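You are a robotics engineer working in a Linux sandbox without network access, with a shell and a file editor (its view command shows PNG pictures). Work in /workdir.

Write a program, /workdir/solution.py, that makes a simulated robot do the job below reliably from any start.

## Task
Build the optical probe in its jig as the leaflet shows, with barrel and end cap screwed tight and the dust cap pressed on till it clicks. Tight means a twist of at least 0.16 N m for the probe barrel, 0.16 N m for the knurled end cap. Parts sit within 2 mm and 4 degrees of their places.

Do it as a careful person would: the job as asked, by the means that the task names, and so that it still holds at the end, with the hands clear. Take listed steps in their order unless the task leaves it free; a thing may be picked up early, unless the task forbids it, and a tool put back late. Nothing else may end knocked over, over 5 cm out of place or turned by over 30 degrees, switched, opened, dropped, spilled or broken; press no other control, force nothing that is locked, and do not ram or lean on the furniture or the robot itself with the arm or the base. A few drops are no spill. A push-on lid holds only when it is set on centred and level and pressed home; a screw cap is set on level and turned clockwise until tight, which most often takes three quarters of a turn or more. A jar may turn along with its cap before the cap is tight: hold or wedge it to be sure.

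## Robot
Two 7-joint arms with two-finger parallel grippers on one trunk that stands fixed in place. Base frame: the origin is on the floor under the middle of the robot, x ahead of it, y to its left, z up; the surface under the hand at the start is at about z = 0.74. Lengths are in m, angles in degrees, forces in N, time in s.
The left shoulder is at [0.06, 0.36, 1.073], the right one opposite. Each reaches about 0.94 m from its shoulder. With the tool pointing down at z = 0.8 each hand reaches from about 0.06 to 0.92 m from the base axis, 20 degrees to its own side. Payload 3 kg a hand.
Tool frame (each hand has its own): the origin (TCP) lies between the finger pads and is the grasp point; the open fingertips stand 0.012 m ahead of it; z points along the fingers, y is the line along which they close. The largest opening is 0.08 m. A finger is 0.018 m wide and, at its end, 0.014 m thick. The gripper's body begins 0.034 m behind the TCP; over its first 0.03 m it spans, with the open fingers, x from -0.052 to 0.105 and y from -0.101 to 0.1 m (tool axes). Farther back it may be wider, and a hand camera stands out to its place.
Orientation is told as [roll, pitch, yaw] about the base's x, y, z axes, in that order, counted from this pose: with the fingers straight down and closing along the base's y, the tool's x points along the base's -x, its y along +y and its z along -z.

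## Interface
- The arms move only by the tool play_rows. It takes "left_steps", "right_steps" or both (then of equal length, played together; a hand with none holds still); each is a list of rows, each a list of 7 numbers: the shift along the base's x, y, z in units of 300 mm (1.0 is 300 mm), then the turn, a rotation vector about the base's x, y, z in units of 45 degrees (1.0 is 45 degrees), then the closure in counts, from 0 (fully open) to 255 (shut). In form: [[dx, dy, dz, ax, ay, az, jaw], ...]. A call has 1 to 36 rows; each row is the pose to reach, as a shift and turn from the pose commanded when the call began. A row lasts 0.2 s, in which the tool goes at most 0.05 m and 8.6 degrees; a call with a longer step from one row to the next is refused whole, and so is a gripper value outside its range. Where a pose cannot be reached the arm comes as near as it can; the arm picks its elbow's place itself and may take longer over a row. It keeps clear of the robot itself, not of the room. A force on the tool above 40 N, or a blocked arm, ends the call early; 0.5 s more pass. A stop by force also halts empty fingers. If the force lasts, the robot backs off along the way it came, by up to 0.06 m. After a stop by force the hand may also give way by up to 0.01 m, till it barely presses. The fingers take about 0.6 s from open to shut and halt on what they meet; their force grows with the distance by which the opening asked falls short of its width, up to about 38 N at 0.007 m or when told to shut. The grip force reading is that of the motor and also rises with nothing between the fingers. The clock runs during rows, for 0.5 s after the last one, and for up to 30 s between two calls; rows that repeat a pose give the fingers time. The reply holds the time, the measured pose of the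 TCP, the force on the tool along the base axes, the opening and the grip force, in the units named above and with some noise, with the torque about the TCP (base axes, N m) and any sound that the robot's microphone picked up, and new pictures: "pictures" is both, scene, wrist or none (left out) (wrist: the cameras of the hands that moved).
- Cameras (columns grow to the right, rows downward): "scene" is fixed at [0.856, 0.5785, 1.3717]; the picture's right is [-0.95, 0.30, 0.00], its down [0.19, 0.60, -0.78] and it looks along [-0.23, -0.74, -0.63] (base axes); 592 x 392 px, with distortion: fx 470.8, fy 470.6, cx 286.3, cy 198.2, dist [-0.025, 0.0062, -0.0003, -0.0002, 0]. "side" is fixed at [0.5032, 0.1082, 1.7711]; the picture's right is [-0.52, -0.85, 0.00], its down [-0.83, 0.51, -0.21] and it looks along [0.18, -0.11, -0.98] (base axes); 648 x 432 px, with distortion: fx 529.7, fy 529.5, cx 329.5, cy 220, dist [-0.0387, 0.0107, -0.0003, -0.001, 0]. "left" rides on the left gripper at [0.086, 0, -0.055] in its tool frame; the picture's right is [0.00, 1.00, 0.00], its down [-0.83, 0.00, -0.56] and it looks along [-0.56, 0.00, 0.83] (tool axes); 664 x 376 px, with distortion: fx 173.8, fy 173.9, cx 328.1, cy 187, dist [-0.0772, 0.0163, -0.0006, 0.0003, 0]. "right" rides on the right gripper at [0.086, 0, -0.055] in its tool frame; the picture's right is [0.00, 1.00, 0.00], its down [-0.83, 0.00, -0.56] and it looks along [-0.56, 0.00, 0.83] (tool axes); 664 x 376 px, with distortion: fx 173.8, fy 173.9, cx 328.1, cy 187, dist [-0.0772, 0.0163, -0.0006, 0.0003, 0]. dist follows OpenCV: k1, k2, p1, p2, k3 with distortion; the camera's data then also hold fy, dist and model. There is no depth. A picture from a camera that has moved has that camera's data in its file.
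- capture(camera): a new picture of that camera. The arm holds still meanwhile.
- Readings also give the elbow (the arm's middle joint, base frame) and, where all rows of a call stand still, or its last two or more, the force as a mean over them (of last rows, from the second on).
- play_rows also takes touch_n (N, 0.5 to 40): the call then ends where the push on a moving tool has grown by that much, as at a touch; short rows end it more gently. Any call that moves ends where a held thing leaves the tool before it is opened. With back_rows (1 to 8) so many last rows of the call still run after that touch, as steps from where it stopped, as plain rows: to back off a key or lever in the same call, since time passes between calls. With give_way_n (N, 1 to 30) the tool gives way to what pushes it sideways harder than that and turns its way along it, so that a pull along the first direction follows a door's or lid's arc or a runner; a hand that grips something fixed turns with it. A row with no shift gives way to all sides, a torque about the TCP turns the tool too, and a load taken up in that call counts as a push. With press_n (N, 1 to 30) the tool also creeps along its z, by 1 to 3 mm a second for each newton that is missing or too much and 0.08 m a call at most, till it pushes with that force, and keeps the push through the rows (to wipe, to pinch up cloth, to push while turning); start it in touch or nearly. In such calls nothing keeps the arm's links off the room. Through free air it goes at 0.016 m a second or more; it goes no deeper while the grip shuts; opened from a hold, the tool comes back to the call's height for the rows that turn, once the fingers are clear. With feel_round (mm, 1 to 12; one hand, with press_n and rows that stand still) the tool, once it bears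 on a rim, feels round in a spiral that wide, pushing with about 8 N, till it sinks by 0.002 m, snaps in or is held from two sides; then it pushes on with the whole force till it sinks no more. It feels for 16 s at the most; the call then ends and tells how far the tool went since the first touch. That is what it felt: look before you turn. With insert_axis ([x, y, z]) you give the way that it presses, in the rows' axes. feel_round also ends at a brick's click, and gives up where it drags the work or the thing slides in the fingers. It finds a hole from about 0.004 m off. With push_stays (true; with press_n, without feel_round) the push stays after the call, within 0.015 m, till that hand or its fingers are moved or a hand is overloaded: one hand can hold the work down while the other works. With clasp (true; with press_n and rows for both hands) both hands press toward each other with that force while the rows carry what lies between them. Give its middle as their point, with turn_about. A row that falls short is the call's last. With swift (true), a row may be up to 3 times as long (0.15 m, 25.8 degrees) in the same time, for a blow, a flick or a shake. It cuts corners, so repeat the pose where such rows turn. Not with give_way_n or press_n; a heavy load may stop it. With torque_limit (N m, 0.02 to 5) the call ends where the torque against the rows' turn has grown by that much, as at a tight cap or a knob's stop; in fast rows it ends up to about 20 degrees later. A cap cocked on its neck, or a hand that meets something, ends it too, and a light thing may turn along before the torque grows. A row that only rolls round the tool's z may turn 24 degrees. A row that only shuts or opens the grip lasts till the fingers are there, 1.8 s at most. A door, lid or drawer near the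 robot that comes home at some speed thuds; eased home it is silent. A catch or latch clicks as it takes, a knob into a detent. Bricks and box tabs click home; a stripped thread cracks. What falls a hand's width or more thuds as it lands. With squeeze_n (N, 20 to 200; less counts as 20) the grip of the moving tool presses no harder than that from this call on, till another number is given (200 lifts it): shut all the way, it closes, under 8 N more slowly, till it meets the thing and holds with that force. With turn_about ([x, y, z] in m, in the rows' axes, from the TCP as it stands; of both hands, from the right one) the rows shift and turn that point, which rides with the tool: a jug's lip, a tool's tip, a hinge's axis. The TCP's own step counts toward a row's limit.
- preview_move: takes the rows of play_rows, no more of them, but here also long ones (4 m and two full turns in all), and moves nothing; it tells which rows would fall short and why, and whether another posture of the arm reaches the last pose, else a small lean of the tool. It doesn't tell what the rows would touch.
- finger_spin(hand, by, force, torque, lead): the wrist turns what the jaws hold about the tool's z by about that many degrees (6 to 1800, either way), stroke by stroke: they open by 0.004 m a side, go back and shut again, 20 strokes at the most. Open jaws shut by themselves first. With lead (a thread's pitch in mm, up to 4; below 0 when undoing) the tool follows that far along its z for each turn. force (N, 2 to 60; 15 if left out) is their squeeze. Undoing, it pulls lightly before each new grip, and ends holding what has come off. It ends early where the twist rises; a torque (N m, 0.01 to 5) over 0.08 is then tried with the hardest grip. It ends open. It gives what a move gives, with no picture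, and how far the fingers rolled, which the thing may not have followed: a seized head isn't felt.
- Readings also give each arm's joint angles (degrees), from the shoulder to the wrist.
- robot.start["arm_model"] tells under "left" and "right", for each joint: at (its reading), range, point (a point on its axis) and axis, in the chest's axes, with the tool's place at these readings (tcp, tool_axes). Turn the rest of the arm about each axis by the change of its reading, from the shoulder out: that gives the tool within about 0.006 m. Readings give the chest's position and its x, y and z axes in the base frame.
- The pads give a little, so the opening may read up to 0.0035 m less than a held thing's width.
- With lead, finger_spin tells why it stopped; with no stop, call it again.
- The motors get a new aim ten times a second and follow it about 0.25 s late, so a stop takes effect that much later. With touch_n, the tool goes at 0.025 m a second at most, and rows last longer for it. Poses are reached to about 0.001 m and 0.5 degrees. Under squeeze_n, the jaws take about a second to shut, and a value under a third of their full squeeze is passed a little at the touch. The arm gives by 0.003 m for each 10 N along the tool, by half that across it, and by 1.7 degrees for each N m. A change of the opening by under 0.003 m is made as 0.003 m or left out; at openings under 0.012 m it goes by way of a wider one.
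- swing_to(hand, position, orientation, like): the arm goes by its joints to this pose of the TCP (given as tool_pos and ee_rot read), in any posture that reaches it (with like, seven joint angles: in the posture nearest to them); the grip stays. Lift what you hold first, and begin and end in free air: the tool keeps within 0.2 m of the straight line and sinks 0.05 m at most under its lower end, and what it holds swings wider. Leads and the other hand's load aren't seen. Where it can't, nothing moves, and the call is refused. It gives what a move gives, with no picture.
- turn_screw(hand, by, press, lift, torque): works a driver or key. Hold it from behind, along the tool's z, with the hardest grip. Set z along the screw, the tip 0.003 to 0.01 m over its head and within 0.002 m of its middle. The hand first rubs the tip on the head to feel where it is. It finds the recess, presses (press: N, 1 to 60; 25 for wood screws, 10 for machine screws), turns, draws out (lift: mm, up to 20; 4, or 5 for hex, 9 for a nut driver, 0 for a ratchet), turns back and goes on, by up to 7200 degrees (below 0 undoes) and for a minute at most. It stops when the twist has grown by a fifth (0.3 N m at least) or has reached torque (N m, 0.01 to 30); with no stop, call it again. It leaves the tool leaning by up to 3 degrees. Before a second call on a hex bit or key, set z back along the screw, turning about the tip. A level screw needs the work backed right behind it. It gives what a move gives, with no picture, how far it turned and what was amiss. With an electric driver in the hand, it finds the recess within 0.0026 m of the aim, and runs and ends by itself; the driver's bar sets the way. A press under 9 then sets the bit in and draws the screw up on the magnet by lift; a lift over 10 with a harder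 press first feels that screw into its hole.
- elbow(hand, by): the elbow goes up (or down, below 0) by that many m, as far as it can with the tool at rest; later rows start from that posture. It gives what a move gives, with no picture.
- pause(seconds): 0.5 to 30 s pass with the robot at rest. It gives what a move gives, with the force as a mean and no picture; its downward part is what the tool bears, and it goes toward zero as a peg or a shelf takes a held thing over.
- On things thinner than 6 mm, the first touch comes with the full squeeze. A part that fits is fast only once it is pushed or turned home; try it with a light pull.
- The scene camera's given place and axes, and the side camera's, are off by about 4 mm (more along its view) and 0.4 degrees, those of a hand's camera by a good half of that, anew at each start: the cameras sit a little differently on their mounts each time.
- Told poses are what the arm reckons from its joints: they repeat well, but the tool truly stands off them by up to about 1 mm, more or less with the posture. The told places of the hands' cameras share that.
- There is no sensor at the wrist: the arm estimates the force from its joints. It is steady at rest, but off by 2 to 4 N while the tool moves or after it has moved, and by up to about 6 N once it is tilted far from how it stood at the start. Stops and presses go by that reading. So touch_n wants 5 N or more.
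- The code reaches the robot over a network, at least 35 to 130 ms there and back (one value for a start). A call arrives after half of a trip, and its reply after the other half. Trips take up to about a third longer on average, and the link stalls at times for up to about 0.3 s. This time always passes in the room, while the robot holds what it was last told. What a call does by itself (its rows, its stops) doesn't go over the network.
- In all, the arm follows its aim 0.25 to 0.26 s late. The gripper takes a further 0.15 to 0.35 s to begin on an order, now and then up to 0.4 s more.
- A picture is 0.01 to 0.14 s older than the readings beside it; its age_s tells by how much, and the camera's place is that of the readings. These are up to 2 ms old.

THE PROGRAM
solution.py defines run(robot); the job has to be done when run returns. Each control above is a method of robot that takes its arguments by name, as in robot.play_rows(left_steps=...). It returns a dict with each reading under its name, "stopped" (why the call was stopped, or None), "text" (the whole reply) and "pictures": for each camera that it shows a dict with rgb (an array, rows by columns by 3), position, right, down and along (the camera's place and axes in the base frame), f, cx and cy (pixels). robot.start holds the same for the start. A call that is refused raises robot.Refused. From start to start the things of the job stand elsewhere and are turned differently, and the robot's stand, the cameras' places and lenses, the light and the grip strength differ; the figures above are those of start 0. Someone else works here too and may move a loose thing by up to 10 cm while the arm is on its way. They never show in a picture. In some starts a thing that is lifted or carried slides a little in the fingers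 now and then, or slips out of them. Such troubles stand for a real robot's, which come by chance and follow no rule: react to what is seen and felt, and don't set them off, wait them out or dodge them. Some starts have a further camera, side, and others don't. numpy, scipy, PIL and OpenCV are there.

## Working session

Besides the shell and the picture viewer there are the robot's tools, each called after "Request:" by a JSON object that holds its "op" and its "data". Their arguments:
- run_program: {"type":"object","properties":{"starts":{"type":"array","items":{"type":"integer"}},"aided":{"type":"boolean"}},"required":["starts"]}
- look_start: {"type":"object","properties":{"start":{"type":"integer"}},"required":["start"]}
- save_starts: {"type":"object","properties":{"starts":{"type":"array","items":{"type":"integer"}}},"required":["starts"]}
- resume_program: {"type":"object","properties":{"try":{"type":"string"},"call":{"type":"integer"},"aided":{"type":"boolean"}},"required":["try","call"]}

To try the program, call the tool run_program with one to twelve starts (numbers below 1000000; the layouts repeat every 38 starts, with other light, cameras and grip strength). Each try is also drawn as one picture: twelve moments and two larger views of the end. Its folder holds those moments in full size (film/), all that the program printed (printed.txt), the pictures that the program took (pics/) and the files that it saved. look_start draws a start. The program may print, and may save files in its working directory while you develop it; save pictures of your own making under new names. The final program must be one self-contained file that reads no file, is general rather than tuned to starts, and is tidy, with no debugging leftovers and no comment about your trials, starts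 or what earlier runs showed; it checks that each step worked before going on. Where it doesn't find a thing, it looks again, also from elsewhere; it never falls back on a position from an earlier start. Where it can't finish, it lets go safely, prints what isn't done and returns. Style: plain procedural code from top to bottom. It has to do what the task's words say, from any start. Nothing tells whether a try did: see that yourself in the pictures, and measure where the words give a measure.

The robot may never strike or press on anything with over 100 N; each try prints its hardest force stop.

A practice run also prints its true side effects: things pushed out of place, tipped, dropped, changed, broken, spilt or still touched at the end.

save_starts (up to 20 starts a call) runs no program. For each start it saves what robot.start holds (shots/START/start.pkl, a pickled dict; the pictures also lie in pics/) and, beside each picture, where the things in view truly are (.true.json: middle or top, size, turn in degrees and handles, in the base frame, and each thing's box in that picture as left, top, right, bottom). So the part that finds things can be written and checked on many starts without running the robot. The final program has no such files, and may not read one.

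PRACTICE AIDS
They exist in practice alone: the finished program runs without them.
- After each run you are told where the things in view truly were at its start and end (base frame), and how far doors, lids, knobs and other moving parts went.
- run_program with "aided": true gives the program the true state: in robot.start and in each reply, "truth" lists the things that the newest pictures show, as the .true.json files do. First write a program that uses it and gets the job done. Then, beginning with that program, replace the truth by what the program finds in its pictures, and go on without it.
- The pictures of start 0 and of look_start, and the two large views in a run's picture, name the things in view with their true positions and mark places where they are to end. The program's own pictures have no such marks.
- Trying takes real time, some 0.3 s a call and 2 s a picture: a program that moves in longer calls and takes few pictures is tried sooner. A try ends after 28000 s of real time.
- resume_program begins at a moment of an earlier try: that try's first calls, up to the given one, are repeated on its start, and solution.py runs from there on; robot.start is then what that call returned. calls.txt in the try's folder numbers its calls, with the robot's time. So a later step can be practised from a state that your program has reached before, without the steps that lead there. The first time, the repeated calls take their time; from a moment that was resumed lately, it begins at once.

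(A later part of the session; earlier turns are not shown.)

```bash
cd /workdir && cat src/d_arms.py
```

```text
# ---------------------------------------------------------------- room and reach

SIDE = {"left": 1, "right": -1}
DOWNWARD = np.diag([-1.0, 1, -1])
CAMERA = np.array([0.086, 0.0, -0.055])
BODY = np.vstack([box((-30, 30), (-101, 101), (-160, -34), 13), box((-52, -30), (-16, 16), (-80, -45), 10),
                  box((30, 72), (-8, 8), (-95, -55), 10), box((68, 105), (-14, 14), (-74, -36), 10)]
                 + [0.047 * spokes(UP, 16) - back * UP for back in np.arange(0.1, 0.3, 0.02)])
FINGER = [box((-9, 9), (0, 14), (-8, 12), 7),
          np.vstack([box((-9, 9), (8, 17), (-9, -8), 7), box((-12, 12), (0, 28), (-34, -30), 7)])]


def stance_at(place, yaw=0.0, tilt=0.0, roll=0.0):
    return np.r_[place, yaw, tilt, roll]


def axes_of(stance):
    return Rotation.from_euler("yxz", stance[[4, 5, 3]], degrees=True).as_matrix() @ DOWNWARD


def raised(stance, by):
    return stance + stance_at(by * UP)


def shoulder(hand):
    return np.array([0.06, 0.36 * SIDE[hand], 1.073])


def fingers(opening):
    """Points on each finger's end and on its root, in the tool frame."""
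    return [(points + [0, opening / 2, 0]) * [1, side, 1] for points in FINGER for side in (-1, 1)]


def wrist_and_elbow(hand, stance, ease):
    """Where they stand with the elbow up, or None if the arm cannot take this stance.

    `ease` (0 to 1) is the share of the usual margin that is kept from the arm's limits.
    """
    back, across, along = axes_of(stance).T
    outward = unit(at_height(stance[:3] - shoulder(hand), 0))
    wrist = stance[:3] - 0.207 * along - 0.088 * outward
    for _ in range(3):
        span, line = np.linalg.norm(wrist - shoulder(hand)), unit(wrist - shoulder(hand))
        ahead = (span ** 2 + 0.327 ** 2 - 0.393 ** 2) / (2 * span)
        elbow = shoulder(hand) + ahead * line + np.sqrt(max(0.327 ** 2 - ahead ** 2, 0)) * unit(UP - line[2] * line)
        bend = unit(wrist - elbow) - (unit(wrist - elbow) @ along) * along
        wrist = stance[:3] - 0.207 * along - 0.088 * unit(bend)
    level = bearing(outward) - stance[3]
    twist = SIDE[hand] * (level + wrapped(bearing([-bend @ back, bend @ across]) - level))
    if (0.22 + 0.02 * ease < np.linalg.norm(wrist - shoulder(hand)) < 0.716 - 0.01 * ease
            and bend @ outward > 0.05 + 0.1 * ease and abs(twist - 45) < 152 - 12 * ease):
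        return wrist, elbow
    return None


def distances(points, parts):
    """How far each point is from the nearest of the leaflet, the jig and the parts."""
    x, y, yaw = state["leaflet"]
    back, across, up = ((points - [x, y, TABLE]) @ np.array([heading(yaw), heading(yaw + 90), UP]).T).T
    front = up * np.sin(LEAFLET_LEAN) - back * np.cos(LEAFLET_LEAN)
    gaps = [np.max([front, -back, np.abs(across) - 0.21, up - 0.265], 0) - 0.005,
            np.linalg.norm(np.maximum(np.abs(points - at_height(state["jig"], TABLE)) - PLATE, 0), axis=1)]
    low, high = points.min(0) - 0.2, points.max(0) + 0.2
    shapes = [(pose, RADIUS[name], HEIGHT[name]) for name, pose in parts.items() if ((pose[0] > low) & (pose[0] < high)).all()]
    for (foot, axis), radius, height in shapes + [((state["jig"], -UP), BOSS, BOSS_TOP - TABLE)]:
        z = (points - foot) @ axis
        r = np.sqrt(np.maximum(((points - foot) ** 2).sum(1) - z * z, 0))
        gaps.append(np.hypot(np.maximum(r - radius, 0), np.maximum(np.abs(z - height / 2) - height / 2, 0)))
    return np.min(gaps, 0)


def room(hand, stance, opening, load=(), floor=0.003, parts=None, ease=1):
    """The least gap round the hand, its load and its forearm; -1 if out of reach or too low."""
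    arm = wrist_and_elbow(hand, stance, ease)
    if arm is None or arm[0][2] < TABLE + 0.11:
        return -1.0
    points = stance[:3] + np.vstack([BODY, *fingers(opening), *load]) @ axes_of(stance).T
    if points[:, 2].min() < TABLE + floor or points[:len(BODY), 2].min() < TABLE + 0.011:
        return -1.0
    parts = {**state["built"], **state["loose"]} if parts is None else parts
    forearm = np.vstack([np.linspace(stance[:3] - 0.207 * axes_of(stance)[:, 2], arm[0], 4), np.linspace(*arm, 12)])
    return min(distances(points, parts).min(), distances(forearm, parts).min() - 0.075)


def yaws_at(hand, place, step=15):
    return bearing(place[:3] - shoulder(hand)) - SIDE[hand] * np.arange(-90.0, 181, step)


# ---------------------------------------------------------------- moving

def call(control, **arguments):
    """Runs one control of the robot and keeps its readings."""
    try:
        reply = getattr(state["robot"], control)(**arguments)
    except state["robot"].Refused as refusal:
        raise Trouble(f"the robot refused {control}: {refusal}") from refusal
    state["now"].update(reply)
    return reply


def tool(hand):
    """The measured place and axes of the hand's TCP."""
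    turn = Rotation.from_euler("xyz", state["now"][hand + "_ee_rot"], degrees=True)
    return np.array(state["now"][hand + "_tool_pos"]), turn.as_matrix() @ DOWNWARD


def opening_of(hand):
    return state["now"][hand + "_opening"]


def stance_of(hand):
    place, axes = tool(hand)
    tilt, roll, yaw = Rotation.from_matrix(axes @ DOWNWARD).as_euler("yxz", degrees=True)
    return stance_at(place, state["yaw"][hand] + wrapped(yaw - state["yaw"][hand]), tilt, roll)


def rows_to(hand, stances):
    place, axes = tool(hand)
    return [np.r_[(stance[:3] - place) / 0.3, Rotation.from_matrix(axes_of(stance) @ axes.T).as_rotvec(degrees=True) / 45]
            for stance in stances]


def play(hand, rows, **options):
    """Plays rows of shift and turn; returns why they were stopped, if they were."""
    steps = [[*map(float, row), state["jaw"][hand]] for row in rows]
    stopped = call("play_rows", **{hand + "_steps": steps}, **options)["stopped"]
    check_hold(hand, stopped)
    return stopped


def check_hold(hand, stopped):
    name = state["held"].get(hand)
    if name and ("left the tool" in (stopped or "") or opening_of(hand) < WIDTH[name] - 0.012):
        del state["held"][hand]
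        state["last"][name], state["rests"][name] = tool(hand)[0], RESTS[name]
        raise Trouble(f"the {name} slipped out of the fingers")


def through(corners, step=0.04):
    """Stances that lead straight from each of these to the next."""
    stances = []
    for start, end in zip(corners, corners[1:]):
        count = max(np.linalg.norm(end[:3] - start[:3]) / step, np.linalg.norm(end[3:] - start[3:]) / (190 * step))
        stances += list(np.linspace(start, end, 1 + int(np.ceil(count)))[1:])
    return stances or corners[-1:]


def follow(hand, stances):
    """Moves through the stances and comes to rest in the last."""
    for first in range(0, len(stances), 20):
        stretch = stances[first:first + 20]
        state["yaw"][hand] = stretch[len(stretch) // 2][3]
        stopped = play(hand, rows_to(hand, stretch + stretch[-1:] * 2))
        if stopped or np.linalg.norm(tool(hand)[0] - stretch[-1][:3]) > 0.008:
            raise Trouble(f"the {hand} hand did not get there ({stopped or 'out of reach'})")


def go_straight(hand, goal):
    follow(hand, through([stance_of(hand), goal]))


def settle(hand, stance):
    """Takes out what is left of the way to the stance."""
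    for _ in range(4):
        row = rows_to(hand, [stance])[0]
        if np.linalg.norm(row[:2]) * 0.3 < 0.3 * MM and abs(row[2]) * 0.3 < MM and np.abs(row[3:]).max() * 45 < 0.35:
            break
        play(hand, [row] * 3)


def shift(hand, by, step=0.02, **options):
    """Moves the hand straight by a vector; returns why it was stopped, if it was."""
    count = 1 + int(np.linalg.norm(by) / step)
    return play(hand, [np.r_[by * (k + 1) / count / 0.3, 0, 0, 0] for k in range(count)], **options)


def set_jaws(hand, opening):
    state["jaw"][hand] = int(round(255 * (1 - min(opening, 0.08) / 0.08)))
    play(hand, [np.zeros(6)] * 2)


def route(hand, start, goal, opening, load=(), ease=0):
    """Stances that lead up, across at the least safe height and down; None if there are none."""
    for pull in (0, 0.1, 0.2):
        for z in np.arange(min(start[2], goal[2]), 1.2, 0.012):
            ends = [raised(stance, max(z - stance[2], 0)) for stance in (start, goal)]
            inner = [end + stance_at(pull * at_height(shoulder(hand) - end[:3], 0)) for end in ends]
            way = [ends[0], *inner, ends[1]]
            if all(room(hand, stance, opening, load, 0.06, ease=ease) > 0.014 + 0.006 * ease
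                   for stance in [*ends, *through(way, 0.02)]):
                return through([start, *way, goal])
    return None


def travel(hand, goal):
    other = "left" if hand == "right" else "right"
    if goal[1] * SIDE[hand] < 0.5 and tool(other)[0][1] * SIDE[other] < 0.45:
        park(other)
    load = [hull_of(state["held"][hand], state["grasp"])] if hand in state["held"] else []
    stances = route(hand, stance_of(hand), goal, opening_of(hand), load)
    if stances is None:
        raise Trouble(f"there is no free way for the {hand} hand")
    follow(hand, stances)


def park(hand):
    travel(hand, stance_at([0.42, 0.55 * SIDE[hand], 1.0]))


def look(hand):
    picture = call("capture", camera=hand)["pictures"][hand]
    place, axes = tool(hand)
    return make_view(picture, state["error"][hand], [place + points @ axes.T for points in fingers(opening_of(hand))])
```

```bash
cd /workdir && cat src/e_steps.py
```

```text
# ---------------------------------------------------------------- looking for things

def survey_stances(offset=0.0):
    return [(hand, stance_at([x - offset, y + offset, 0.97])) for hand, x, y in [
        ("left", 0.47, 0.22), ("left", 0.72, 0.22), ("right", 0.72, -0.1), ("right", 0.47, -0.1),
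        ("right", 0.47, -0.42), ("right", 0.72, -0.42)]]


def survey():
    """Finds the leaflet, the jig and the parts from above; the hands stay clear of all meanwhile."""
    views = []
    for offset in (0.0, 0.05):
        for hand, stance in survey_stances(offset):
            other = "left" if hand == "right" else "right"
            if tool(other)[0][1] * SIDE[other] < 0.45:
                go_straight(other, stance_at([0.42, 0.55 * SIDE[other], 1.0]))
            go_straight(hand, stance)
            views.append(look(hand))
        leaflet_score, state["leaflet"] = find_leaflet(views)
        jig_score, state["jig"] = best_of(map(find_jig, views))
        if leaflet_score > 0.3 and jig_score > 0.2:
            update_map(views)
            return
    raise Trouble("the jig and the leaflet were not found")


def viewpoint(place, yaw, height, aside=0.012):
    """The stance that puts the camera at this height over the place, a little to one side."""
    stance = stance_at(place + height * UP, yaw)
    stance[:3] -= axes_of(stance) @ (CAMERA - [aside, 0, 0])
    return stance


def look_at(place, height, beyond=0.0, like=None):
    """Looks down on the place, with the right hand and a yaw like the given one if it can.

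    `beyond` moves the place down the picture.
    """
    for hand, rise, aside in [(hand, rise, aside) for aside in (0.012, 0.05, 0.1) for rise in (0, 0.04, 0.08, 0.14)
                              for hand in ("right", "left")]:
        for yaw in sorted(yaws_at(hand, place), key=lambda yaw: abs(yaw - (stance_of(hand)[3] if like is None else like))):
            stance = viewpoint(place, yaw, height + rise, aside + beyond)
            if room(hand, stance, 0.08, floor=0.055) > 0.015 and route(hand, stance_of(hand), stance, 0.08):
                travel(hand, stance)
                return look(hand)
    raise Trouble("no camera gets over that place")


def measure_jig():
    """Views the socket from several sides, which also tells how the right camera sits on the hand."""
    for height in (0.1, 0.12, 0.14):
        views = []
        for yaw, aside in [(0, 0.012), (0, 0.086), (75, 0.012), (150, 0.012), (150, 0.086)]:
            stance = viewpoint(state["jig"], yaw, height, aside)
            if room("right", stance, 0.08) > 0.01:
                travel("right", stance)
                call("pause", seconds=0.5)
                views.append(look("right"))
        if len(views) > 2:
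            centre, yaw, error, misfit = fit_socket(views, state["jig"])
            if misfit < 0.5:
                state["jig"], state["socket yaw"], state["error"]["right"] = centre, yaw, error
                return
    raise Trouble("the jig's socket could not be measured")


def hunt(name):
    """Looks for a missing part: where it last was, and then all over the table."""
    if name in state["last"]:
        update_map([look_at(at_height(state["last"].pop(name), TABLE), 0.2, 0.05)])
    for offset in (0.0, 0.06, -0.05):
        if name in state["loose"]:
            return
        views = []
        for hand, stance in survey_stances(offset)[::-1]:
            if room(hand, stance, 0.08) > 0.015:
                travel(hand, stance)
                views.append(look(hand))
        update_map(views)
        if name not in state["loose"]:
            state["rests"][name] = RESTS[name]
            update_map(views)
    if name not in state["loose"]:
        raise Trouble(f"the {name} was not found")


def locate(name):
    """The part's pose, as seen from close above."""
    for _ in range(5):
        if name not in state["loose"]:
            hunt(name)
        hull = hull_of(name, state["loose"][name])
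        place = at_height(middle(name, state["loose"][name]), hull[:, 2].max())
        # Seen at the yaw of the grip, the part's place in the hand is free of the arm's own errors.
        yaws = [stance[3] for stance in straight_grasps(name, state["loose"][name])]
        view = look_at(place, 0.11, max(0, max(apart(point, place) for point in hull) - 0.03), *yaws[:1])
        update_map([view])
        if name in state["loose"] and apart(middle(name, state["loose"][name]), place) < 0.02:
            if state["rests"][name] != (0,):
                state["loose"][name] = best_of(search(view, name, place, tilt) for tilt in state["rests"][name])[1]
            return state["loose"][name]
    raise Trouble(f"the {name} could not be made out")


# ---------------------------------------------------------------- taking and putting down

def jaw_gap(name):
    return min(WIDTH[name] + 0.024, 0.08)


def grip_points(name, pose):
    """Where the TCP may take the part, the best first."""
    if upright(pose):
        return [pose[0] + pose[1] * GRIP[name] * MM]
    if name == BARREL:
        return [pose[0] + (pose[1] * along + lift * UP) * MM for lift in (2, 7) for along in (GRIP[name], 82, 58, 34)]
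    _, _, low, high, _ = max(TUBES[name], key=lambda tube: tube[1])
    along = GRIP[name] * MM + 0.001 if abs(pose[1][2]) < 0.7 else (low + high) / 2 * MM
    return [pose[0] + pose[1] * along + 0.004 * UP]


def grasps(hand, name, pose, tilts, parts=None, least=0.004):
    """The stances in which the hand can take the part, the best first."""
    on_end = abs(pose[1][2]) > 0.99
    yaws = yaws_at(hand, pose[0]) if on_end else bearing(pose[1]) + 180.0 * np.arange(-2, 3)
    leans = [(tilt, 0) for tilt in tilts] + [(0, roll) for roll in (-16, -8, 8, 16) if name == BARREL and not on_end]
    found = []
    for rank, point in enumerate(grip_points(name, pose)):
        for stance in (stance_at(point, yaw, *lean) for yaw in yaws for lean in leans):
            lowest = (np.vstack(fingers(jaw_gap(name))) @ axes_of(stance)[2]).min()
            stance[2] = max(stance[2], TABLE + 0.0039 - lowest)
            gap = room(hand, stance, jaw_gap(name), parts=parts)
            if gap > least:
                cost = abs(stance[3]) / 15 + abs(stance[4]) + 3 * abs(stance[5]) + 15 * rank + 5000 * max(0.011 - gap, 0)
                found.append((cost, stance))
    return [stance for _, stance in sorted(found, key=lambda one: one[0])]


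def straight_grasps(name, pose):
    return grasps("right", name, pose, [0]) if upright(pose) else []


def into_tool(place, axes, pose):
    return (pose[0] - place) @ axes, pose[1] @ axes


def out_of_tool(place, axes, grasp):
    return place + axes @ grasp[0], axes @ grasp[1]


def held_pose(hand):
    return out_of_tool(*tool(hand), state["grasp"])


def seen_in_hand(hand, view, grasp):
    """Fits the held part, which can slide between the pads and swing about their line."""
    place, axes = tool(hand)
    freedoms = [np.r_[axis, 0, 0, 0] for axis in axes.T] + [np.r_[0, 0, 0, axes[:, 1]]]
    pose, _ = fit([view], state["held"][hand], out_of_tool(place, axes, grasp), freedoms, reaches=(4, 3, 2, 1.5))
    return into_tool(place, axes, pose)


def take(hand, name, stance):
    """Grips the part in this stance, making sure on the way that it is still there."""
    pose = state["loose"][name]
    above = hull_of(name, pose)[:, 2].max() + 0.025 - stance[2]
    set_jaws(hand, jaw_gap(name))
    travel(hand, raised(stance, above))
    score, seen = best_shift({**look(hand), "paint": None}, name, pose, 0.008, 0.001)
    if score < 0.7 * SEEN or apart(seen[0], pose[0]) > 0.005:
        raise Trouble(f"the {name} is no longer where it was")
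    settle(hand, raised(stance, above))
    if shift(hand, -above * UP, 0.005, touch_n=9):
        raise Trouble(f"the hand met something beside the {name}")
    set_jaws(hand, 0)
    if abs(opening_of(hand) - WIDTH[name] + 0.0015) > 0.004:
        raise Trouble(f"the {name} is not between the fingers")
    foot, axis = into_tool(*tool(hand), state["loose"].pop(name))
    state["held"][hand], state["grasp"] = name, (foot * [1, 0, 1], unit(axis * [1, 0, 1]))
    state["as taken"] = state["grasp"], seen_in_hand(hand, look(hand), state["grasp"])


def check_grasp(hand):
    """Looks how the part lies in the fingers now and corrects the grasp; returns the view."""
    name, view, (grasp, before) = state["held"][hand], look(hand), state["as taken"]
    after = seen_in_hand(hand, view, before)
    pixels = [project(view, hull_of(name, out_of_tool(*tool(hand), seen))) for seen in (before, after)]
    state["slide"] = np.abs(pixels[1] - pixels[0])[:, 1].mean(), after[0] - before[0], angle_between(after[1], before[1])
    if np.abs(pixels[1] - pixels[0])[:, 1].mean() > 1.2:
        grasp = grasp[0] + after[0] - before[0], unit(grasp[1] + after[1] - before[1])
    state["grasp"] = np.array([grasp[0][0], after[0][1], grasp[0][2]]), grasp[1]
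    return view


def let_go(hand, rise):
    """Opens the jaws a little and lifts the hand off the part."""
    name = state["held"].pop(hand)
    set_jaws(hand, WIDTH[name] + 0.016)
    shift(hand, rise * UP)


def stack_before(name):
    """The poses that the parts before this one will have in the jig."""
    poses, top = {}, state["jig"]
    for below in ORDER[:ORDER.index(name)]:
        poses[below] = top - SINK[below] * MM * UP, UP
        top = top_of(below, poses[below])
    return poses


def gets_at(name, pose, hands):
    """Whether one of the hands will have ample room to take the part when its turn comes."""
    parts = {**{other: pose for other, pose in state["loose"].items() if other != name}, **stack_before(name)}
    return any(grasps(hand, name, pose, [0] if upright(pose) else [-20, 0, 20], parts, 0.01) for hand in hands)


def spots_for(hand, name, grasp, tilt, near):
    """Stances that put the held part on free table in easy reach of the right hand, nearest first."""
    others = {other: pose for other, pose in {**state["built"], **state["loose"]}.items() if other != name}
    spots = table_grid((0.6, -0.2), 0.45, 0.03, TABLE + 0.02).reshape(-1, 3)
    span = np.linalg.norm((spots - shoulder("right"))[:, :2], axis=1)
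    spots = spots[(spots[:, 0] > 0.41) & (spots[:, 1] > -0.56) & (span > 0.42) & (span < 0.7)
                  & (np.linalg.norm(spots - state["jig"], axis=1) > 0.19)]
    gaps = distances(spots, others) - max(RADIUS[name], HEIGHT[name] / 2)
    for spot in sorted(spots[gaps > 0.025], key=lambda spot: apart(spot, near)):
        sideways = abs(tilt) > 25 or (axes_of(stance_at(near[:3], 0, tilt)) @ grasp[1])[2] < 0.9
        for yaw in sorted(yaws_at(hand, spot, 180 if sideways else 30), key=lambda yaw: abs(yaw - near[3])):
            axes = axes_of(stance_at(spot, yaw, tilt))
            pose = resting(name, spot, axes @ grasp[1])
            stance = stance_at(pose[0] - axes @ grasp[0], yaw, tilt)
            if room(hand, stance, WIDTH[name] + 0.016, parts=others) > 0.015 and gets_at(name, pose, ["right"]):
                yield stance


def put_down(hand, stance):
    """Lowers the held part onto the table by feel and lets it go."""
    name = state["held"][hand]
    travel(hand, raised(stance, 0.012))
    if not shift(hand, -0.02 * UP, 0.001, touch_n=6) and tool(hand)[0][2] > stance[2]:
        raise Trouble(f"the {name} did not reach the table")
    pose = held_pose(hand)
    tilt = min(RESTS[name], key=lambda tilt: abs(tilt - angle_between(pose[1], UP)) - 30 * (tilt == 0))
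    let_go(hand, hull_of(name, pose)[:, 2].max() + 0.03 - tool(hand)[0][2])
    state["loose"][name] = resting(name, middle(name, pose), leaning(bearing(pose[1]), tilt))


def moves_for(name, pose, stand):
    """Hands with stances to take and to put down, those first that turn the part most toward upright."""
    slant = angle_between(pose[1], UP)
    goal = 0 if slant < 125 else 90
    turns = [slant - goal - short for short in ((0, 5) if goal or name == BARREL else (0, 8, 16))] if slant > 5 and stand else []
    options = [(hand, stance) for hand in ("right", "left") for stance in grasps(hand, name, pose, range(-40, 61, 10))]
    for turn in turns + [0]:
        choices = []
        for rank, (hand, stance) in enumerate(options):
            tilt = stance[4] - turn * (1 if pose[1] @ heading(stance[3]) > 0 else -1)
            choices.append((max(abs(tilt), 1.5 * abs(stance[4])) + rank / 10, hand, stance, tilt))
        for _, hand, stance, tilt in sorted(choices, key=lambda one: one[0]):
            if abs(tilt) < 80:
                grasp = into_tool(stance[:3], axes_of(stance), pose)
                for _, target in zip(range(3), spots_for(hand, name, grasp, tilt, stance)):
                    yield hand, stance, target


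def plan_move(name, pose, stand):
    """The first of the moves for which there is a free way, or None."""
    for hand, stance, target in moves_for(name, pose, stand):
        load = [hull_of(name, into_tool(stance[:3], axes_of(stance), pose))]
        state["loose"].pop(name)
        way = route(hand, stance, target, WIDTH[name], load, 0.5)
        state["loose"][name] = pose
        if way:
            return hand, stance, target
    return None


def move_aside(name, pose, stand=True):
    """Puts the part where the right hand gets at it well, and turns it upright or toward that."""
    plan = plan_move(name, pose, stand)
    if plan is None:
        raise Trouble(f"there is no way to take the {name}")
    hand, stance, target = plan
    take(hand, name, stance)
    state["rests"][name] = (0,) if upright(pose) else RESTS[name]
    put_down(hand, target)


def fetch(name):
    """Ends with the part upright in the right hand, gripped from straight above."""
    for _ in range(5):
        pose = locate(name)
        straight = straight_grasps(name, pose)
        if straight:
            take("right", name, straight[0])
            return
        move_aside(name, pose)
    raise Trouble(f"the {name} could not be stood upright within reach")
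```

```bash
cd /workdir && cat src/f_build.py; cat dev/hooks.py; cat dev/build.sh
```

```text
# ---------------------------------------------------------------- building

def seat_of(name):
    """The foot of the part once it is home; it draws a stack that has drifted back to the jig's axis."""
    if name == NOSE:
        return state["jig"] - SINK[name] * MM * UP
    below = ORDER[ORDER.index(name) - 1]
    top = top_of(below, state["built"][below])
    drift = at_height(top - state["jig"], 0)
    return top - drift * min(1, MM / max(np.linalg.norm(drift), 1e-6)) - SINK[name] * MM * UP


def plumb_tilt():
    """The hand's tilt at which the held part stands upright."""
    return float(np.degrees(np.arctan2(state["grasp"][1][0], -state["grasp"][1][2])))


def bring_over(name, yaw, gap):
    """Holds the part upright with its foot this far above the mouth that it goes into."""
    stance = stance_at(seat_of(name) + (SINK[name] * MM + gap) * UP, yaw, plumb_tilt())
    stance[:3] -= axes_of(stance) @ state["grasp"][0]
    if apart(stance, tool("right")[0]) < 0.01:
        go_straight("right", stance)
    else:
        travel("right", stance)
    settle("right", stance)


def left_to_go(name):
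    return held_pose("right")[0][2] - seat_of(name)[2]


def press(force, rows, **options):
    return play("right", [np.zeros(6)] * rows, press_n=force, **options)


def push_in(name, short):
    """Presses the part down to within `short` of its seat, feeling for the mouth if it stands on the rim."""
    for _ in range(7):
        before = left_to_go(name)
        press(10, int(np.clip(8 + (before - short) / 0.002, 8, 24)))
        if left_to_go(name) < short:
            return
        if left_to_go(name) > before - 0.002:
            press(12, 3, feel_round=3)
    raise Trouble(f"the {name} did not go in")


def hex_yaw():
    """The hand's yaw, nearest to straight, at which the held nose's flats line up with the socket's."""
    turns, scores = np.arange(0, 60, 0.5), 0
    for gap in (0.05, 0.02):
        bring_over(NOSE, 0, gap)
        scores = scores + hex_scores(check_grasp("right"), held_pose("right"), turns + stance_of("right")[3])
    return wrapped(state["socket yaw"] - turns[scores.argmax()], 60)


def key_in(yaw):
    """Presses the nose into the socket, trying yaws farther and farther off while it does not sink."""
    for turn in [0] + [side * step for step in range(3, 31, 3) for side in (-1, 1)]:
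        bring_over(NOSE, yaw + turn, 0.001)
        press(10, 12)
        if left_to_go(NOSE) < 0.016:
            push_in(NOSE, 0.002)
            return
    raise Trouble(f"the {NOSE} did not go in")


def screw_down(name):
    """Turns the part clockwise until it is tight, and lifts the open hand off it."""
    grip = stance_at(at_height(state["jig"], seat_of(name)[2] + LOOSE[name] + GRIP[name] * MM))
    set_jaws("right", WIDTH[name] + 0.016)
    go_straight("right", raised(grip, 0.03))
    if shift("right", -0.03 * UP, 0.005, touch_n=9):
        raise Trouble(f"the hand met something beside the {name}")
    for _ in range(3):
        stopped = call("finger_spin", hand="right", by=900, force=25, torque=TIGHT, lead=PITCH)["stopped"]
        if stopped:
            break
    set_jaws("right", WIDTH[name] + 0.016)
    shift("right", 0.035 * UP)
    if "torque asked" not in (stopped or ""):
        raise Trouble(f"the {name} did not get tight")


def feel_top(name, force):
    """Presses on the part's top with the fingertips; returns how far it stands above its seat."""
    level = seat_of(name)[2] + (22 * MM if name == END_CAP else HEIGHT[name]) + 0.012
    set_jaws("right", 0 if name == DUST_CAP else 0.03)
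    go_straight("right", stance_at(at_height(seat_of(name), level + 0.009), stance_of("right")[3]))
    press(force, 12 if force < 10 else 25)
    proud = tool("right")[0][2] - level
    shift("right", 0.03 * UP)
    return proud


def seen_in_seat(name, view, proud=0.0):
    """The part's pose if the view from above shows it in its seat, or as much higher."""
    score, pose = polish(view, name, best_shift(view, name, (seat_of(name) + proud * UP, UP), 0.003, 0.0005)[1])
    if score > SEEN and apart(pose[0], state["jig"]) < 0.004:
        return fit([view], name, pose, FLAT, RIMS[name][:2])[0]
    return None


def look_at_seat(name):
    return look_at(top_of(name, (seat_of(name), UP)), 0.1, like=0)


def insert(name):
    """Fetches the part, sets it into or over the one before, and lets it go."""
    fetch(name)
    if name == NOSE:
        key_in(hex_yaw())
    else:
        bring_over(name, 0, 0.012)
        check_grasp("right")
        bring_over(name, 0, 0.004)
        push_in(name, 0.003 + LOOSE.get(name, 0))
    let_go("right", 0.03)


def finish(name):
    """Screws or presses the part home, and checks that by feel and by sight."""
    if name in (BARREL, END_CAP):
        screw_down(name)
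    proud = feel_top(name, 28 if name == DUST_CAP else 8)
    if abs(proud) > 0.0018:
        raise Trouble(f"the {name} is not home")
    pose = seen_in_seat(name, look_at_seat(name))
    if pose is None:
        raise Trouble(f"the {name} does not show in its seat")
    state["built"][name] = pose


def clear_round_jig(name):
    """Moves the later parts aside that the growing stack would put out of reach."""
    for later in ORDER[ORDER.index(name) + 1:]:
        pose = state["loose"].get(later)
        if pose and not gets_at(later, pose, SIDE) and plan_move(later, pose, False):
            move_aside(later, locate(later), stand=False)


def make_safe():
    """Frees the hands after a step went wrong: a held part goes back on the table."""
    for hand in SIDE:
        if hand in state["held"]:
            tilt = plumb_tilt() if abs(plumb_tilt() - stance_of(hand)[4]) < 45 else stance_of(hand)[4]
            target = next(spots_for(hand, state["held"][hand], state["grasp"], tilt, stance_of(hand)), None)
            if target is None:
                raise Trouble(f"there is no free spot for the {state['held'][hand]}")
            put_down(hand, target)
        elif room(hand, stance_of(hand), opening_of(hand), floor=0.04, ease=0) < 0.02:
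            set_jaws(hand, max(opening_of(hand) + 0.012, 0.06))
            shift(hand, 0.04 * UP)


def review_stack(name):
    """Looks whether the stack still stands; returns whether the part has ended up on it."""
    view = look_at_seat(name)
    if name not in state["loose"] and any(seen_in_seat(name, view, proud) for proud in (0, LOOSE.get(name, 0))):
        return True
    for below in reversed(list(state["built"])):
        if seen_in_seat(below, look_at_seat(below)):
            break
        del state["built"][below]
        state["last"][below], state["rests"][below] = state["jig"], RESTS[below]
    return False


def build():
    """Mounts the parts in their order; after a trouble it takes stock and tries again."""
    troubles, troubled = {name: 0 for name in ORDER}, False
    while len(state["built"]) < len(ORDER) and max(troubles.values()) < 6:
        name = ORDER[len(state["built"])]
        try:
            if troubled:
                make_safe()
            if not (troubled and review_stack(name)):
                name = ORDER[len(state["built"])]
                clear_round_jig(name)
                insert(name)
            finish(name)
            troubled = False
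        except Trouble as trouble:
            print(f"While mounting the {name}: {trouble}.")
            troubles[name] += 1
            troubled = True


def run(robot):
    state.update(robot=robot, now=dict(robot.start), held={}, built={}, loose={}, last={},
                 jaw={hand: 0 for hand in SIDE}, yaw={hand: 0 for hand in SIDE},
                 error={hand: np.zeros(6) for hand in SIDE},
                 rests={name: (91,) if name == BARREL else (0,) for name in ORDER})
    for step in (survey, measure_jig, build):
        try:
            step()
        except Trouble as trouble:
            print(f"Stopped: {trouble}.")
            break
    for hand in SIDE:
        try:
            make_safe()
            park(hand)
        except Trouble as trouble:
            print(f"The {hand} hand is not parked: {trouble}.")
    missing = [name for name in ORDER if name not in state["built"]]
    print("Not done: " + ", ".join(missing) + "." if missing else "The probe is built.")


# ================================================================ development hooks
import pickle as _pk, time as _time, functools as _ft, sys as _sys
np.set_printoptions(suppress=True, precision=4, linewidth=200)
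_log = open('log.txt', 'w'); _depth = [0]; _T = {}; _n = [0]
def _w(*a): print('%7.1f %3d' % (state['now']['t'], _n[0]), '  ' * _depth[0], *a, file=_log, flush=True)
def _f(v):
    if isinstance(v, dict): return '<view>' if 'rgb' in v else '{..}'
    if isinstance(v, (tuple, list)): return '(' + ' '.join(_f(x) for x in v[:6]) + ')'
    if isinstance(v, np.ndarray): return '[' + ' '.join('%.4g' % round(float(x), 4) for x in v.ravel()[:6]) + ']'
    if isinstance(v, float): return '%.4g' % v
    return str(v)
def _wrap(name, after=None):
    fn = globals()[name]
    def w(*a, **k):
        if name in ('insert', 'finish', 'make_safe', 'push_in'): _pk.dump({k: v for k, v in state.items() if k not in ('robot', 'now')}, open('s%03d.pkl' % _n[0], 'wb'))
        _w(name, *map(_f, a), *(f'{x}={y}' for x, y in k.items())); _depth[0] += 1
        try: r = fn(*a, **k)
        except Trouble as t:
            if not getattr(t, 'told', 0): _w('TROUBLE', t); t.told = 1
            raise
        finally: _depth[0] -= 1
        extra = after(r, *a) if after else ''
        if r is not None and not isinstance(r, dict) or extra: _w('  ->', _f(r) if not isinstance(r, dict) else '', extra)
        return r
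    globals()[name] = w
_call = call
def call(control, **a):
    r = _call(control, **a); _n[0] += 1
    for t in r.get('truth') or []: _T[t['name']] = t
    if control == 'capture' and a['camera'] in SIDE:
        p = dict(r['pictures'][a['camera']]); h = a['camera']
        p['dev'] = dict(hand=h, tool=tool(h), opening=opening_of(h), truth=r.get('truth'), by=_sys._getframe(2).f_code.co_name,
                        state={k: (dict(v) if isinstance(v, dict) else v) for k, v in state.items() if k not in ('robot', 'now')})
        del p['rgb']; _pk.dump(p, open('v%03d.pkl' % _n[0], 'wb'))
    if 'ound' in r['text'] or 'click' in r['text'] or 'thud' in r['text']: _w('  SOUND', [l for l in r['text'].split('\n') if 'ound' in l or 'click' in l or 'thud' in l])
    snd = {k: v for k, v in r.items() if 'sound' in k or 'heard' in k}
    if r.get('stopped') and 'as much as was asked' not in r['stopped'] or snd: _w('  !', control, (r.get('stopped') or '')[:150], snd or '')
    if control == 'finger_spin': _w('  spin', r['fingers rolled'], r['strokes'], _st())
    return r
def _err(name, pose):
    t = _T.get(name)
    if not t or pose is None: return ''
    return 'truth err %s tilt %s/%.0f' % (((middle(name, pose) - t['centre']) * 1000).round(1), t['tilt'], angle_between(pose[1], UP)) + (' az %.0f' % wrapped(bearing(pose[1]) - t['yaw']) if t['tilt'] > 20 else '')
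def _st(h='right'): return '%s F%s o=%.4f' % (_f(stance_of(h)), state['now'][h + '_contact_force'], opening_of(h))
_after = dict(locate=lambda r, n: _err(n, r), survey=lambda r: ' '.join(n.split()[-2][:4] + ':' + ('%.0f' % (1000 * apart(middle(n, state['loose'][n]), _T[n]['centre'])) if n in _T else 'ok') if n in state['loose'] else n + ':MISSING' for n in ORDER),
              measure_jig=lambda r: '%s %.1f %s' % (state['jig'], state['socket yaw'], (state['error']['right'] * 1000).round(1)),
              take=lambda r, h, n, s: 'grasp %s o=%.4f' % (_f(state['as taken']), opening_of(h)),
              check_grasp=lambda r, h: _f(state.get('slide')) + ' ' + _err(state['held'][h], held_pose(h)), press=lambda r, *a: 'togo %.1f %s' % (1000 * left_to_go(state['held']['right']), _st()) if 'right' in state['held'] else _st(),
              hex_yaw=lambda r: 'truth %.1f' % wrapped(state['socket yaw'] - _T[NOSE]['yaw'] + stance_of('right')[3], 60) if NOSE in _T else '',
              finish=lambda r, n: 'off %s %s' % (((state['built'][n][0] - state['jig'])[:2] * 1000).round(2), _err(n, state['built'][n])))
for _name in 'survey measure_jig hunt locate take check_grasp key_in put_down move_aside fetch push_in press hex_yaw insert finish make_safe screw_down feel_top review_stack wiggle'.split():
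    if _name in globals(): _wrap(_name, _after.get(_name))
_route = route
def route(hand, start, goal, opening, load=(), ease=0):
    r = _route(hand, start, goal, opening, load, ease)
    if r is None and _sys._getframe(1).f_code.co_name == 'travel':
        z = max(start[2], goal[2]) + 0.03
        _w('NO ROUTE', hand, _f(start), _f(goal), np.array([room(hand, s, opening, load, 0.06, ease=0) for s in through([raised(start, z - start[2]), raised(goal, z - goal[2])], 0.04)]).round(3))
    return r
#!/bin/bash
cd /workdir; cat src/[a-y]_*.py > dev/core.py
if [ "$1" = final ]; then cp dev/core.py solution.py; else cat dev/core.py dev/hooks.py "$@" > solution.py; fi
python3 -m py_compile solution.py && rm -rf __pycache__
```

```bash
cd /workdir && cat dev/t14.py; cat dev/data.py; cat dev/brief.sh; cat dev/resume.sh; ls runs | tail -12; cat runs/020_start14/log.txt | cut -c1-200 | head -80
```

```text
from data import *
import sys
ims=[]
for d in sys.argv[1:]:
  for p in run_views(d,['take']):
    if p['dev']['state']['held']: continue
    v=run_view(p); st=p['dev']['state']; state.update(st); name=ORDER[len(st['built'])]
    pose=st['loose'][name]; sc,seen=best_shift(v,name,pose,0.008,0.001)
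    pts,tg=outline(name,seen,v['place'],spacing=4)
    pa=[(pn,round(float(read(v['paint'][pn],project(v,f)[None]).mean()),2)) for pn,f in skin(v,name,seen)]
    print(os.path.basename(p['v']),name,round(sc,2),((seen[0]-pose[0])*1000).round(1),pa)
    ims.append(draw(v,[(name,pose)],middle(name,pose),half=50,z=2,label=os.path.basename(p['v'])+' %.2f'%sc))
mont(ims[:14],7,'view/a.png')
import sys,glob,pickle,os; sys.path.insert(0,'/workdir/dev')
import core
from core import *
from truth import truth,start
np.set_printoptions(suppress=True,precision=3,linewidth=170)
def load(f): return pickle.load(open(f,'rb'))
def true_pose(t):
    n=t['name']; axis=leaning(t['yaw'],t['tilt']) if t['tilt']>3 else UP
    if t['tilt']<=3: return np.array([*t['centre'][:2],t['foot_top_z'][0]]),UP
    return np.array(t['centre'])-axis*HEIGHT[n]/2,axis
def tool_from(p):
    ax=np.column_stack([p['right'],p['down'],p['along']])
    C=np.array([[0,1,0],[-0.829,0,-0.559],[-0.559,0,0.829]]).T
    R=ax@C.T; return np.array(p['position'])-R@CAMERA,R
def view_of(p,err=np.zeros(6),opening=0.08):
    place,axes=tool_from(p)
    return make_view(p,err,[place+q@axes.T for q in fingers(opening)])
def run_views(d,by=None):
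    vs=sorted(glob.glob(d+'/v[0-9]*.pkl'),key=lambda f:int(f.split('/v')[-1][:-4])); ps=sorted([f for f in glob.glob(d+'/pics/*.png') if '/000_' not in f and 'scene' not in f and 'side' not in f],key=lambda f:int(os.path.basename(f).split('_')[0]))
    for v,f in zip(vs,ps[len(ps)-len(vs):]):
        p=load(v)
        if by and p['dev']['by'] not in by: continue
        p['rgb']=cv2.imread(f)[...,::-1].copy(); p['file']=f; p['v']=v
        yield p
def run_view(p):
    d=p['dev']; place,axes=d['tool']
    return make_view(p,d['state']['error'][d['hand']],[place+q@axes.T for q in fingers(d['opening'])])
def samples():
    for s in range(38):
        st=start(s); T=truth(s)
        for h in ('left','right'): yield 's%d%s'%(s,h[0]),st['pictures'][h],T
    for d in sorted(glob.glob('/workdir/runs/008*')):
        for f in sorted(glob.glob(d+'/*.pkl')):
            if f.endswith('T.pkl'): continue
            p=load(f); yield d[-2:]+os.path.basename(f)[:-4],p,{t['name']:t for t in p['reading']['truth']}
def draw(v,things,centre,half=45,z=3,label=''):
    u=project(v,np.array(centre)[None])[0]; x0,y0=int(u[0])-half,int(u[1])-half
    im=cv2.warpAffine(v['rgb'],np.float32([[z,0,-z*x0+(z-1)/2],[0,z,-z*y0+(z-1)/2]]),(2*half*z,2*half*z),flags=cv2.INTER_CUBIC)
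    im=(255*(np.clip(im,0,255)/255)**0.7).astype(np.uint8)[...,::-1].copy()
    for n,pose in things:
        for q in project(v,outline(n,pose,v['place'],spacing=4)[0]):
            cv2.circle(im,(int(round((q[0]-x0)*z+(z-1)/2)),int(round((q[1]-y0)*z+(z-1)/2))),0,(0,255,255),-1)
    cv2.putText(im,label,(2,12),0,0.4,(0,255,0),1,cv2.LINE_AA)
    return im
J=load('/workdir/dev/jigs.pkl'); LF=load('/workdir/dev/leafs.pkl')
def setup(tag):
    s=int(''.join(c for c in tag[:3] if c.isdigit())) if tag[0]=='s' and tag[1].isdigit() else int(tag[:2].replace('t',''))
    state.update(leaflet=LF[s],jig=at_height(J[s],BOSS_TOP),built={},loose={},last={},held={},rests={n:(91,) if n==BARREL else (0,) for n in ORDER})
from mont import mont
#!/bin/bash
# brief view of logs of the given run prefix
for d in /workdir/runs/$1*; do echo "== $d"; grep -E "TROUBLE|NO ROUTE|SOUND|!|spin|move_aside|hunt|feel_round|MISSING|truth -?[0-9]" $d/log.txt | sed -E 's/ +/ /g' | cut -c1-${2:-170}; done
#!/bin/bash
# usage: resume.sh runs/xxx/v187.pkl [python statement to run instead of build_all()]
cd /workdir
python3 - "$@" <<'P'
import sys,pickle,base64
p=pickle.load(open(sys.argv[1],'rb')); st=p['dev']['state'] if 'dev' in p else p
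body=open(sys.argv[2]).read() if len(sys.argv)>2 and sys.argv[2].endswith('.py') else 'def go(): '+(sys.argv[2] if len(sys.argv)>2 else 'build()')
open('dev/_resume.py','w').write('''
%s
def run(robot):
    import base64
    state.update(_pk.loads(base64.b64decode(%r)))
    state.update(robot=robot, now=dict(robot.start))
    go()
'''%(body,base64.b64encode(pickle.dumps(st))))
P
dev/build.sh dev/_resume.py
016_start54
017_start54
018_start0
018_start1
018_start54
019_start54
020_start0
020_start1
020_start14
020_start29
020_start3
020_start6
    0.0   0  survey
   24.9  14    -> None prob:4 lens:5 spac:5 aper:4 lens:4 baff:3 filt:7 pres:7 prob:3 end:4 dust:4
   24.9  14  measure_jig
   71.0  26    -> None [ 0.7617 -0.101   0.776 ] 30.1 [-1.  -1.1 -3.5 -0.5  3.8 -1.8]
   71.0  26  locate red aperture stop
   75.2  28    -> ([0.8483 -0.2906 0.74] [0 0 1]) truth err [ 1.3 -1.6  0. ] tilt 0/0
   75.2  28  move_aside red aperture stop ([0.8483 -0.2906 0.74] [0 0 1]) stand=False
   75.2  28    take right red aperture stop [0.8483 -0.2906 0.76 20.03 -10 0]
   91.0  38      -> None grasp (([0.0035 -0 0.0196] [-0.1737 -0 -0.9848]) ([0.0007 -0.0012 0.0215] [-0.1581 0 -0.9874])) o=0.0382
   91.0  38    put_down right [0.75 -0.29 0.76 -24.21 -10 0]
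  100.7  42  locate green lens cell
  108.0  45    -> ([0.7821 0.0008 0.74] [0 0 1]) truth err [ 2.1 -1.2  0.5] tilt 0/0
  108.0  45  move_aside green lens cell ([0.7821 0.0008 0.74] [0 0 1]) stand=False
  108.0  45    take left green lens cell [0.7821 0.0008 0.76 -71.44 -10 0]
  127.9  55      -> None grasp (([0.0039 -0 0.02] [-0.1805 0 -0.9836]) ([0.0074 0.0003 0.0165] [-0.1965 0 -0.9805])) o=0.0394
  127.9  55    put_down left [0.57 -0.05 0.76 -68.8 -10 0]
  137.8  59  locate black baffle ring
  147.6  62    -> ([0.8876 -0.447 0.74] [0 0 1]) truth err [ 1.6 -1.   0. ] tilt 0/0
  147.6  62  move_aside black baffle ring ([0.8876 -0.447 0.74] [0 0 1]) stand=False
  147.6  62    take right black baffle ring [0.8876 -0.447 0.76 -6.004 -20 0]
  158.9  68      -> None grasp (([0.0071 0 0.0184] [-0.3437 0 -0.9391]) ([0.0043 -0.0009 0.0195] [-0.3227 0 -0.9465])) o=0.0382
  158.9  68    put_down right [0.75 -0.44 0.76 113.4 -20 0]
  171.0  72  insert probe nose
  171.0  72    fetch probe nose
  171.0  72      locate probe nose
  180.0  75        -> ([0.7954 0.1935 0.74] [0 0 1]) truth err [-0.6 -1.5  0.5] tilt 0/0
  180.0  75      move_aside probe nose ([0.7954 0.1935 0.74] [0 0 1])
  180.0  75        take left probe nose [0.7954 0.1935 0.779 2.243 0 0]
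  185.0  78          TROUBLE the probe nose is no longer where it was
  185.0  78  make_safe
  187.8  80  review_stack probe nose
  195.9  83    -> False 
  195.9  83  insert probe nose
  195.9  83    fetch probe nose
  195.9  83      locate probe nose
  205.4  86        -> ([0.7956 0.1936 0.74] [0 0 1]) truth err [-0.4 -1.4  0.5] tilt 0/0
  205.4  86      move_aside probe nose ([0.7956 0.1936 0.74] [0 0 1])
  205.4  86        take left probe nose [0.7956 0.1936 0.779 2.25 0 0]
  210.0  89          TROUBLE the probe nose is no longer where it was
  210.0  89  make_safe
  213.0  91  review_stack probe nose
  221.1  94    -> False 
  221.1  94  insert probe nose
  221.1  94    fetch probe nose
  221.1  94      locate probe nose
  230.1  97        -> ([0.796 0.1935 0.74] [0 0 1]) truth err [-0.  -1.5  0.5] tilt 0/0
  230.1  97      move_aside probe nose ([0.796 0.1935 0.74] [0 0 1])
  230.1  97        take left probe nose [0.796 0.1935 0.779 2.25 0 0]
  235.0 100          TROUBLE the probe nose is no longer where it was
  235.0 100  make_safe
  237.7 102  review_stack probe nose
  245.8 105    -> False 
  245.8 105  insert probe nose
  245.8 105    fetch probe nose
  245.8 105      locate probe nose
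  255.2 108        -> ([0.7959 0.1934 0.74] [0 0 1]) truth err [-0.1 -1.6  0.5] tilt 0/0
  255.2 108      move_aside probe nose ([0.7959 0.1934 0.74] [0 0 1])
  255.2 108        take left probe nose [0.7959 0.1934 0.779 2.242 0 0]
  260.2 111          TROUBLE the probe nose is no longer where it was
  260.2 111  make_safe
  263.2 113  review_stack probe nose
  271.4 116    -> False 
  271.4 116  insert probe nose
  271.4 116    fetch probe nose
  271.4 116      locate probe nose
  280.8 119        -> ([0.7957 0.1933 0.74] [0 0 1]) truth err [-0.3 -1.7  0.5] tilt 0/0
  280.8 119      move_aside probe nose ([0.7957 0.1933 0.74] [0 0 1])
  280.8 119        take left probe nose [0.7957 0.1933 0.779 2.236 0 0]
  285.5 122          TROUBLE the probe nose is no longer where it was
  285.5 122  make_safe
  288.6 124  review_stack probe nose
  296.7 127    -> False 
  296.7 127  insert probe nose
  296.7 127    fetch probe nose
  296.7 127      locate probe nose
  306.0 130        -> ([0.7958 0.1932 0.74] [0 0 1]) truth err [-0.2 -1.8  0.5] tilt 0/0
  306.0 130      move_aside probe nose ([0.7958 0.1932 0.74] [0 0 1])
  306.0 130        take left probe nose [0.7958 0.1932 0.779 2.224 0 0]
  310.9 133          TROUBLE the probe nose is no longer where it was
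  310.9 133  make_safe
```

```bash
cd /workdir && python3 dev/t14.py runs/020_start14
```

```text
v031.pkl probe nose 0.13 [-8. -8.  0.] [('grey', 0.0), ('grey', 0.0), ('grey', 0.0)]
v049.pkl probe nose 0.13 [-8. -8.  0.] [('grey', 0.0), ('grey', 0.0), ('glass', 0.0), ('grey', 0.0)]
v065.pkl probe nose 0.13 [-8. -8.  0.] [('grey', 0.0), ('grey', 0.0), ('grey', 0.0)]
v078.pkl probe nose 0.6 [5. 3. 0.] [('grey', 0.68), ('grey', 1.0), ('glass', 0.96), ('grey', 0.98)]
v089.pkl probe nose 0.58 [4. 3. 0.] [('grey', 0.71), ('grey', 1.0), ('glass', 0.94), ('grey', 0.97)]
v100.pkl probe nose 0.59 [4. 3. 0.] [('grey', 0.7), ('grey', 1.0), ('glass', 0.94), ('grey', 0.98)]
v111.pkl probe nose 0.59 [4. 3. 0.] [('grey', 0.69), ('grey', 1.0), ('glass', 0.95), ('grey', 0.99)]
v122.pkl probe nose 0.58 [4. 3. 0.] [('grey', 0.7), ('grey', 1.0), ('glass', 0.95), ('grey', 1.0)]
v133.pkl probe nose 0.6 [4. 3. 0.] [('grey', 0.71), ('grey', 1.0), ('glass', 0.95), ('grey', 0.99)]
```

```bash
cd /workdir && cat runs/020_start29/log.txt | cut -c1-220 | awk 'NR<=45 || /TROUBLE|!|locate|hunt|put_down|make_safe|NO ROUTE/' | head -150; cat runs/020_start29/printed.txt | cut -c1-300
```

```text
    0.0   0  survey
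   26.2  14    -> None prob:3 lens:2 spac:1 aper:2 lens:1 baff:1 filt:0 pres:4 prob:1 end:0 dust:3
   26.2  14  measure_jig
   74.1  29    -> None [ 0.6594 -0.1481  0.776 ] 30.0 [ 0.6  0.7 -4.8  2.2  2.1 -0.6]
   74.1  29  locate probe barrel
   80.6  31    hunt probe barrel
  129.0  50    hunt probe barrel
  135.8  54    hunt probe barrel
  142.6  58    hunt probe barrel
  148.8  62    TROUBLE the probe barrel could not be made out
  148.8  62  make_safe
  148.8  62  review_stack probe nose
  152.7  64    -> False 
  152.7  64  locate dust cap
  158.8  66    -> ([0.815 -0.055 0.74] [0 0 1]) truth err [-1.  2.  0.] tilt 0/0
  158.8  66  move_aside dust cap ([0.815 -0.055 0.74] [0 0 1]) stand=False
  158.8  66    take right dust cap [0.815 -0.055 0.7573 6.998 -10 0]
  173.9  74      -> None grasp (([0.0026 0 0.0174] [-0.1719 0 -0.9851]) ([0.0033 0.0021 0.0163] [-0.2254 -0 -0.9743])) o=0.0171
  173.9  74    put_down right [0.63 0.04 0.7573 5.059 -10 0]
  183.2  78  insert probe nose
  183.2  78    fetch probe nose
  183.2  78      locate probe nose
  185.3  80        -> ([0.5489 -0.1002 0.74] [0 0 1]) truth err [-1.1  1.8  0.5] tilt 0/0
  185.3  80      take right probe nose [0.5489 -0.1002 0.779 -2.012 0 0]
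  199.8  90        -> None grasp (([0 -0 0.039] [-0.0017 0 -1]) ([-0.0032 0.0016 0.0399] [0.0142 -0 -0.9999])) o=0.0486
  199.8  90    hex_yaw
  206.9  95      check_grasp right
  206.9  96        ->  (0.7192 [0.0006 0.0002 -0.0006] 0.9299) truth err [-1.5  2.5 -0.4] tilt 0/0
  213.1 101      check_grasp right
  213.1 102        ->  (0.7289 [-0.0001 0.0002 -0.0004] 0.215) truth err [-0.8  2.4 -0.6] tilt 0/0
  213.1 102      -> 12.51 truth 12.9
  213.1 102    key_in 12.51
  216.2 104      press 10 12
  219.1 105        -> None togo 20.0 [0.6596 -0.1501 0.811 12.6 -0.2 0.1] F[-4.2, -2.2, 7.1] o=0.0486
  223.7 109      press 10 12
  226.7 110        -> None togo 20.5 [0.6595 -0.15 0.8115 9.3 0.2 -0.1] F[-6.3, -2.1, 8.5] o=0.0486
  230.2 113      press 10 12
  233.1 114        -> None togo 20.0 [0.6593 -0.1501 0.811 15.2 -0.1 -0.1] F[-5.6, -0.8, 9.5] o=0.0486
  240.6 119      press 10 12
  243.6 120        -> None togo 21.7 [0.6591 -0.1501 0.8127 6.3 0.1 0] F[-5.9, -2.7, 8.2] o=0.0489
  247.2 123      press 10 12
  250.2 124        -> None togo 22.3 [0.6595 -0.1502 0.8133 18.3 -0 -0.3] F[-6.5, -3.6, 8.8] o=0.0489
  256.2 129      press 10 12
  259.1 130        -> None togo 21.7 [0.6593 -0.1498 0.8127 3.8 -0.3 0.1] F[-4.1, -1.9, 7.4] o=0.0489
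  265.3 135      press 10 12
  399.8 216      TROUBLE the probe nose did not go in
  399.8 216  make_safe
  399.8 216    put_down right [0.4809 -0.0815 0.779 33.69 -0.1 0]
  409.1 222      locate probe nose
  412.2 224        hunt probe nose
  581.3 270        hunt probe nose
  707.8 302        hunt probe nose
  883.0 346          ! play_rows stopped in row 10 (left hand): the arm was blocked; the commanded pose is now the measured one 
  883.0 346        TROUBLE the left hand did not get there (stopped in row 10 (left hand): the arm was blocked; the commanded pose is now the measured one)
  883.0 346  make_safe
  886.9 348  locate probe barrel
  890.0 350    hunt probe barrel
  896.2 354    hunt probe barrel
  902.0 358    hunt probe barrel
  907.6 362    hunt probe barrel
  914.0 366    TROUBLE the probe barrel could not be made out
  914.0 366  make_safe
  917.3 368      locate probe nose
  919.9 370        hunt probe nose
  986.2 386            ! play_rows stopped in row 5 (left hand): the arm was blocked; the commanded pose is now the measured one 
  986.2 386          TROUBLE the left hand did not get there (stopped in row 5 (left hand): the arm was blocked; the commanded pose is now the measured one)
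  986.2 386  make_safe
  987.0 387      ! play_rows stopped in row 2 (left hand): the arm was blocked; the commanded pose is now the measured one 
  987.0 387    TROUBLE the left hand did not get there (stopped in row 2 (left hand): the arm was blocked; the commanded pose is now the measured one)
  987.0 387  make_safe
  989.1 388    ! play_rows stopped in row 2 (left hand): the arm was blocked (forearm on something outside); the commanded pose is now the measured one 
  989.1 388  make_safe
While mounting the probe nose: the probe barrel could not be made out.
While mounting the probe nose: the probe nose did not go in.
While mounting the probe nose: the left hand did not get there (stopped in row 10 (left hand): the arm was blocked; the commanded pose is now the measured one).
While mounting the probe nose: the probe barrel could not be made out.
While mounting the probe nose: the left hand did not get there (stopped in row 5 (left hand): the arm was blocked; the commanded pose is now the measured one).
While mounting the probe nose: the left hand did not get there (stopped in row 2 (left hand): the arm was blocked; the commanded pose is now the measured one).
The left hand is not parked: the left hand did not get there (stopped in row 2 (left hand): the arm was blocked (forearm on something outside); the commanded pose is now the measured one).
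Not done: probe nose, blue lens cell, spacer tube, red aperture stop, green lens cell, black baffle ring, purple filter cell, pressure ring, probe barrel, knurled end cap, dust cap.
```

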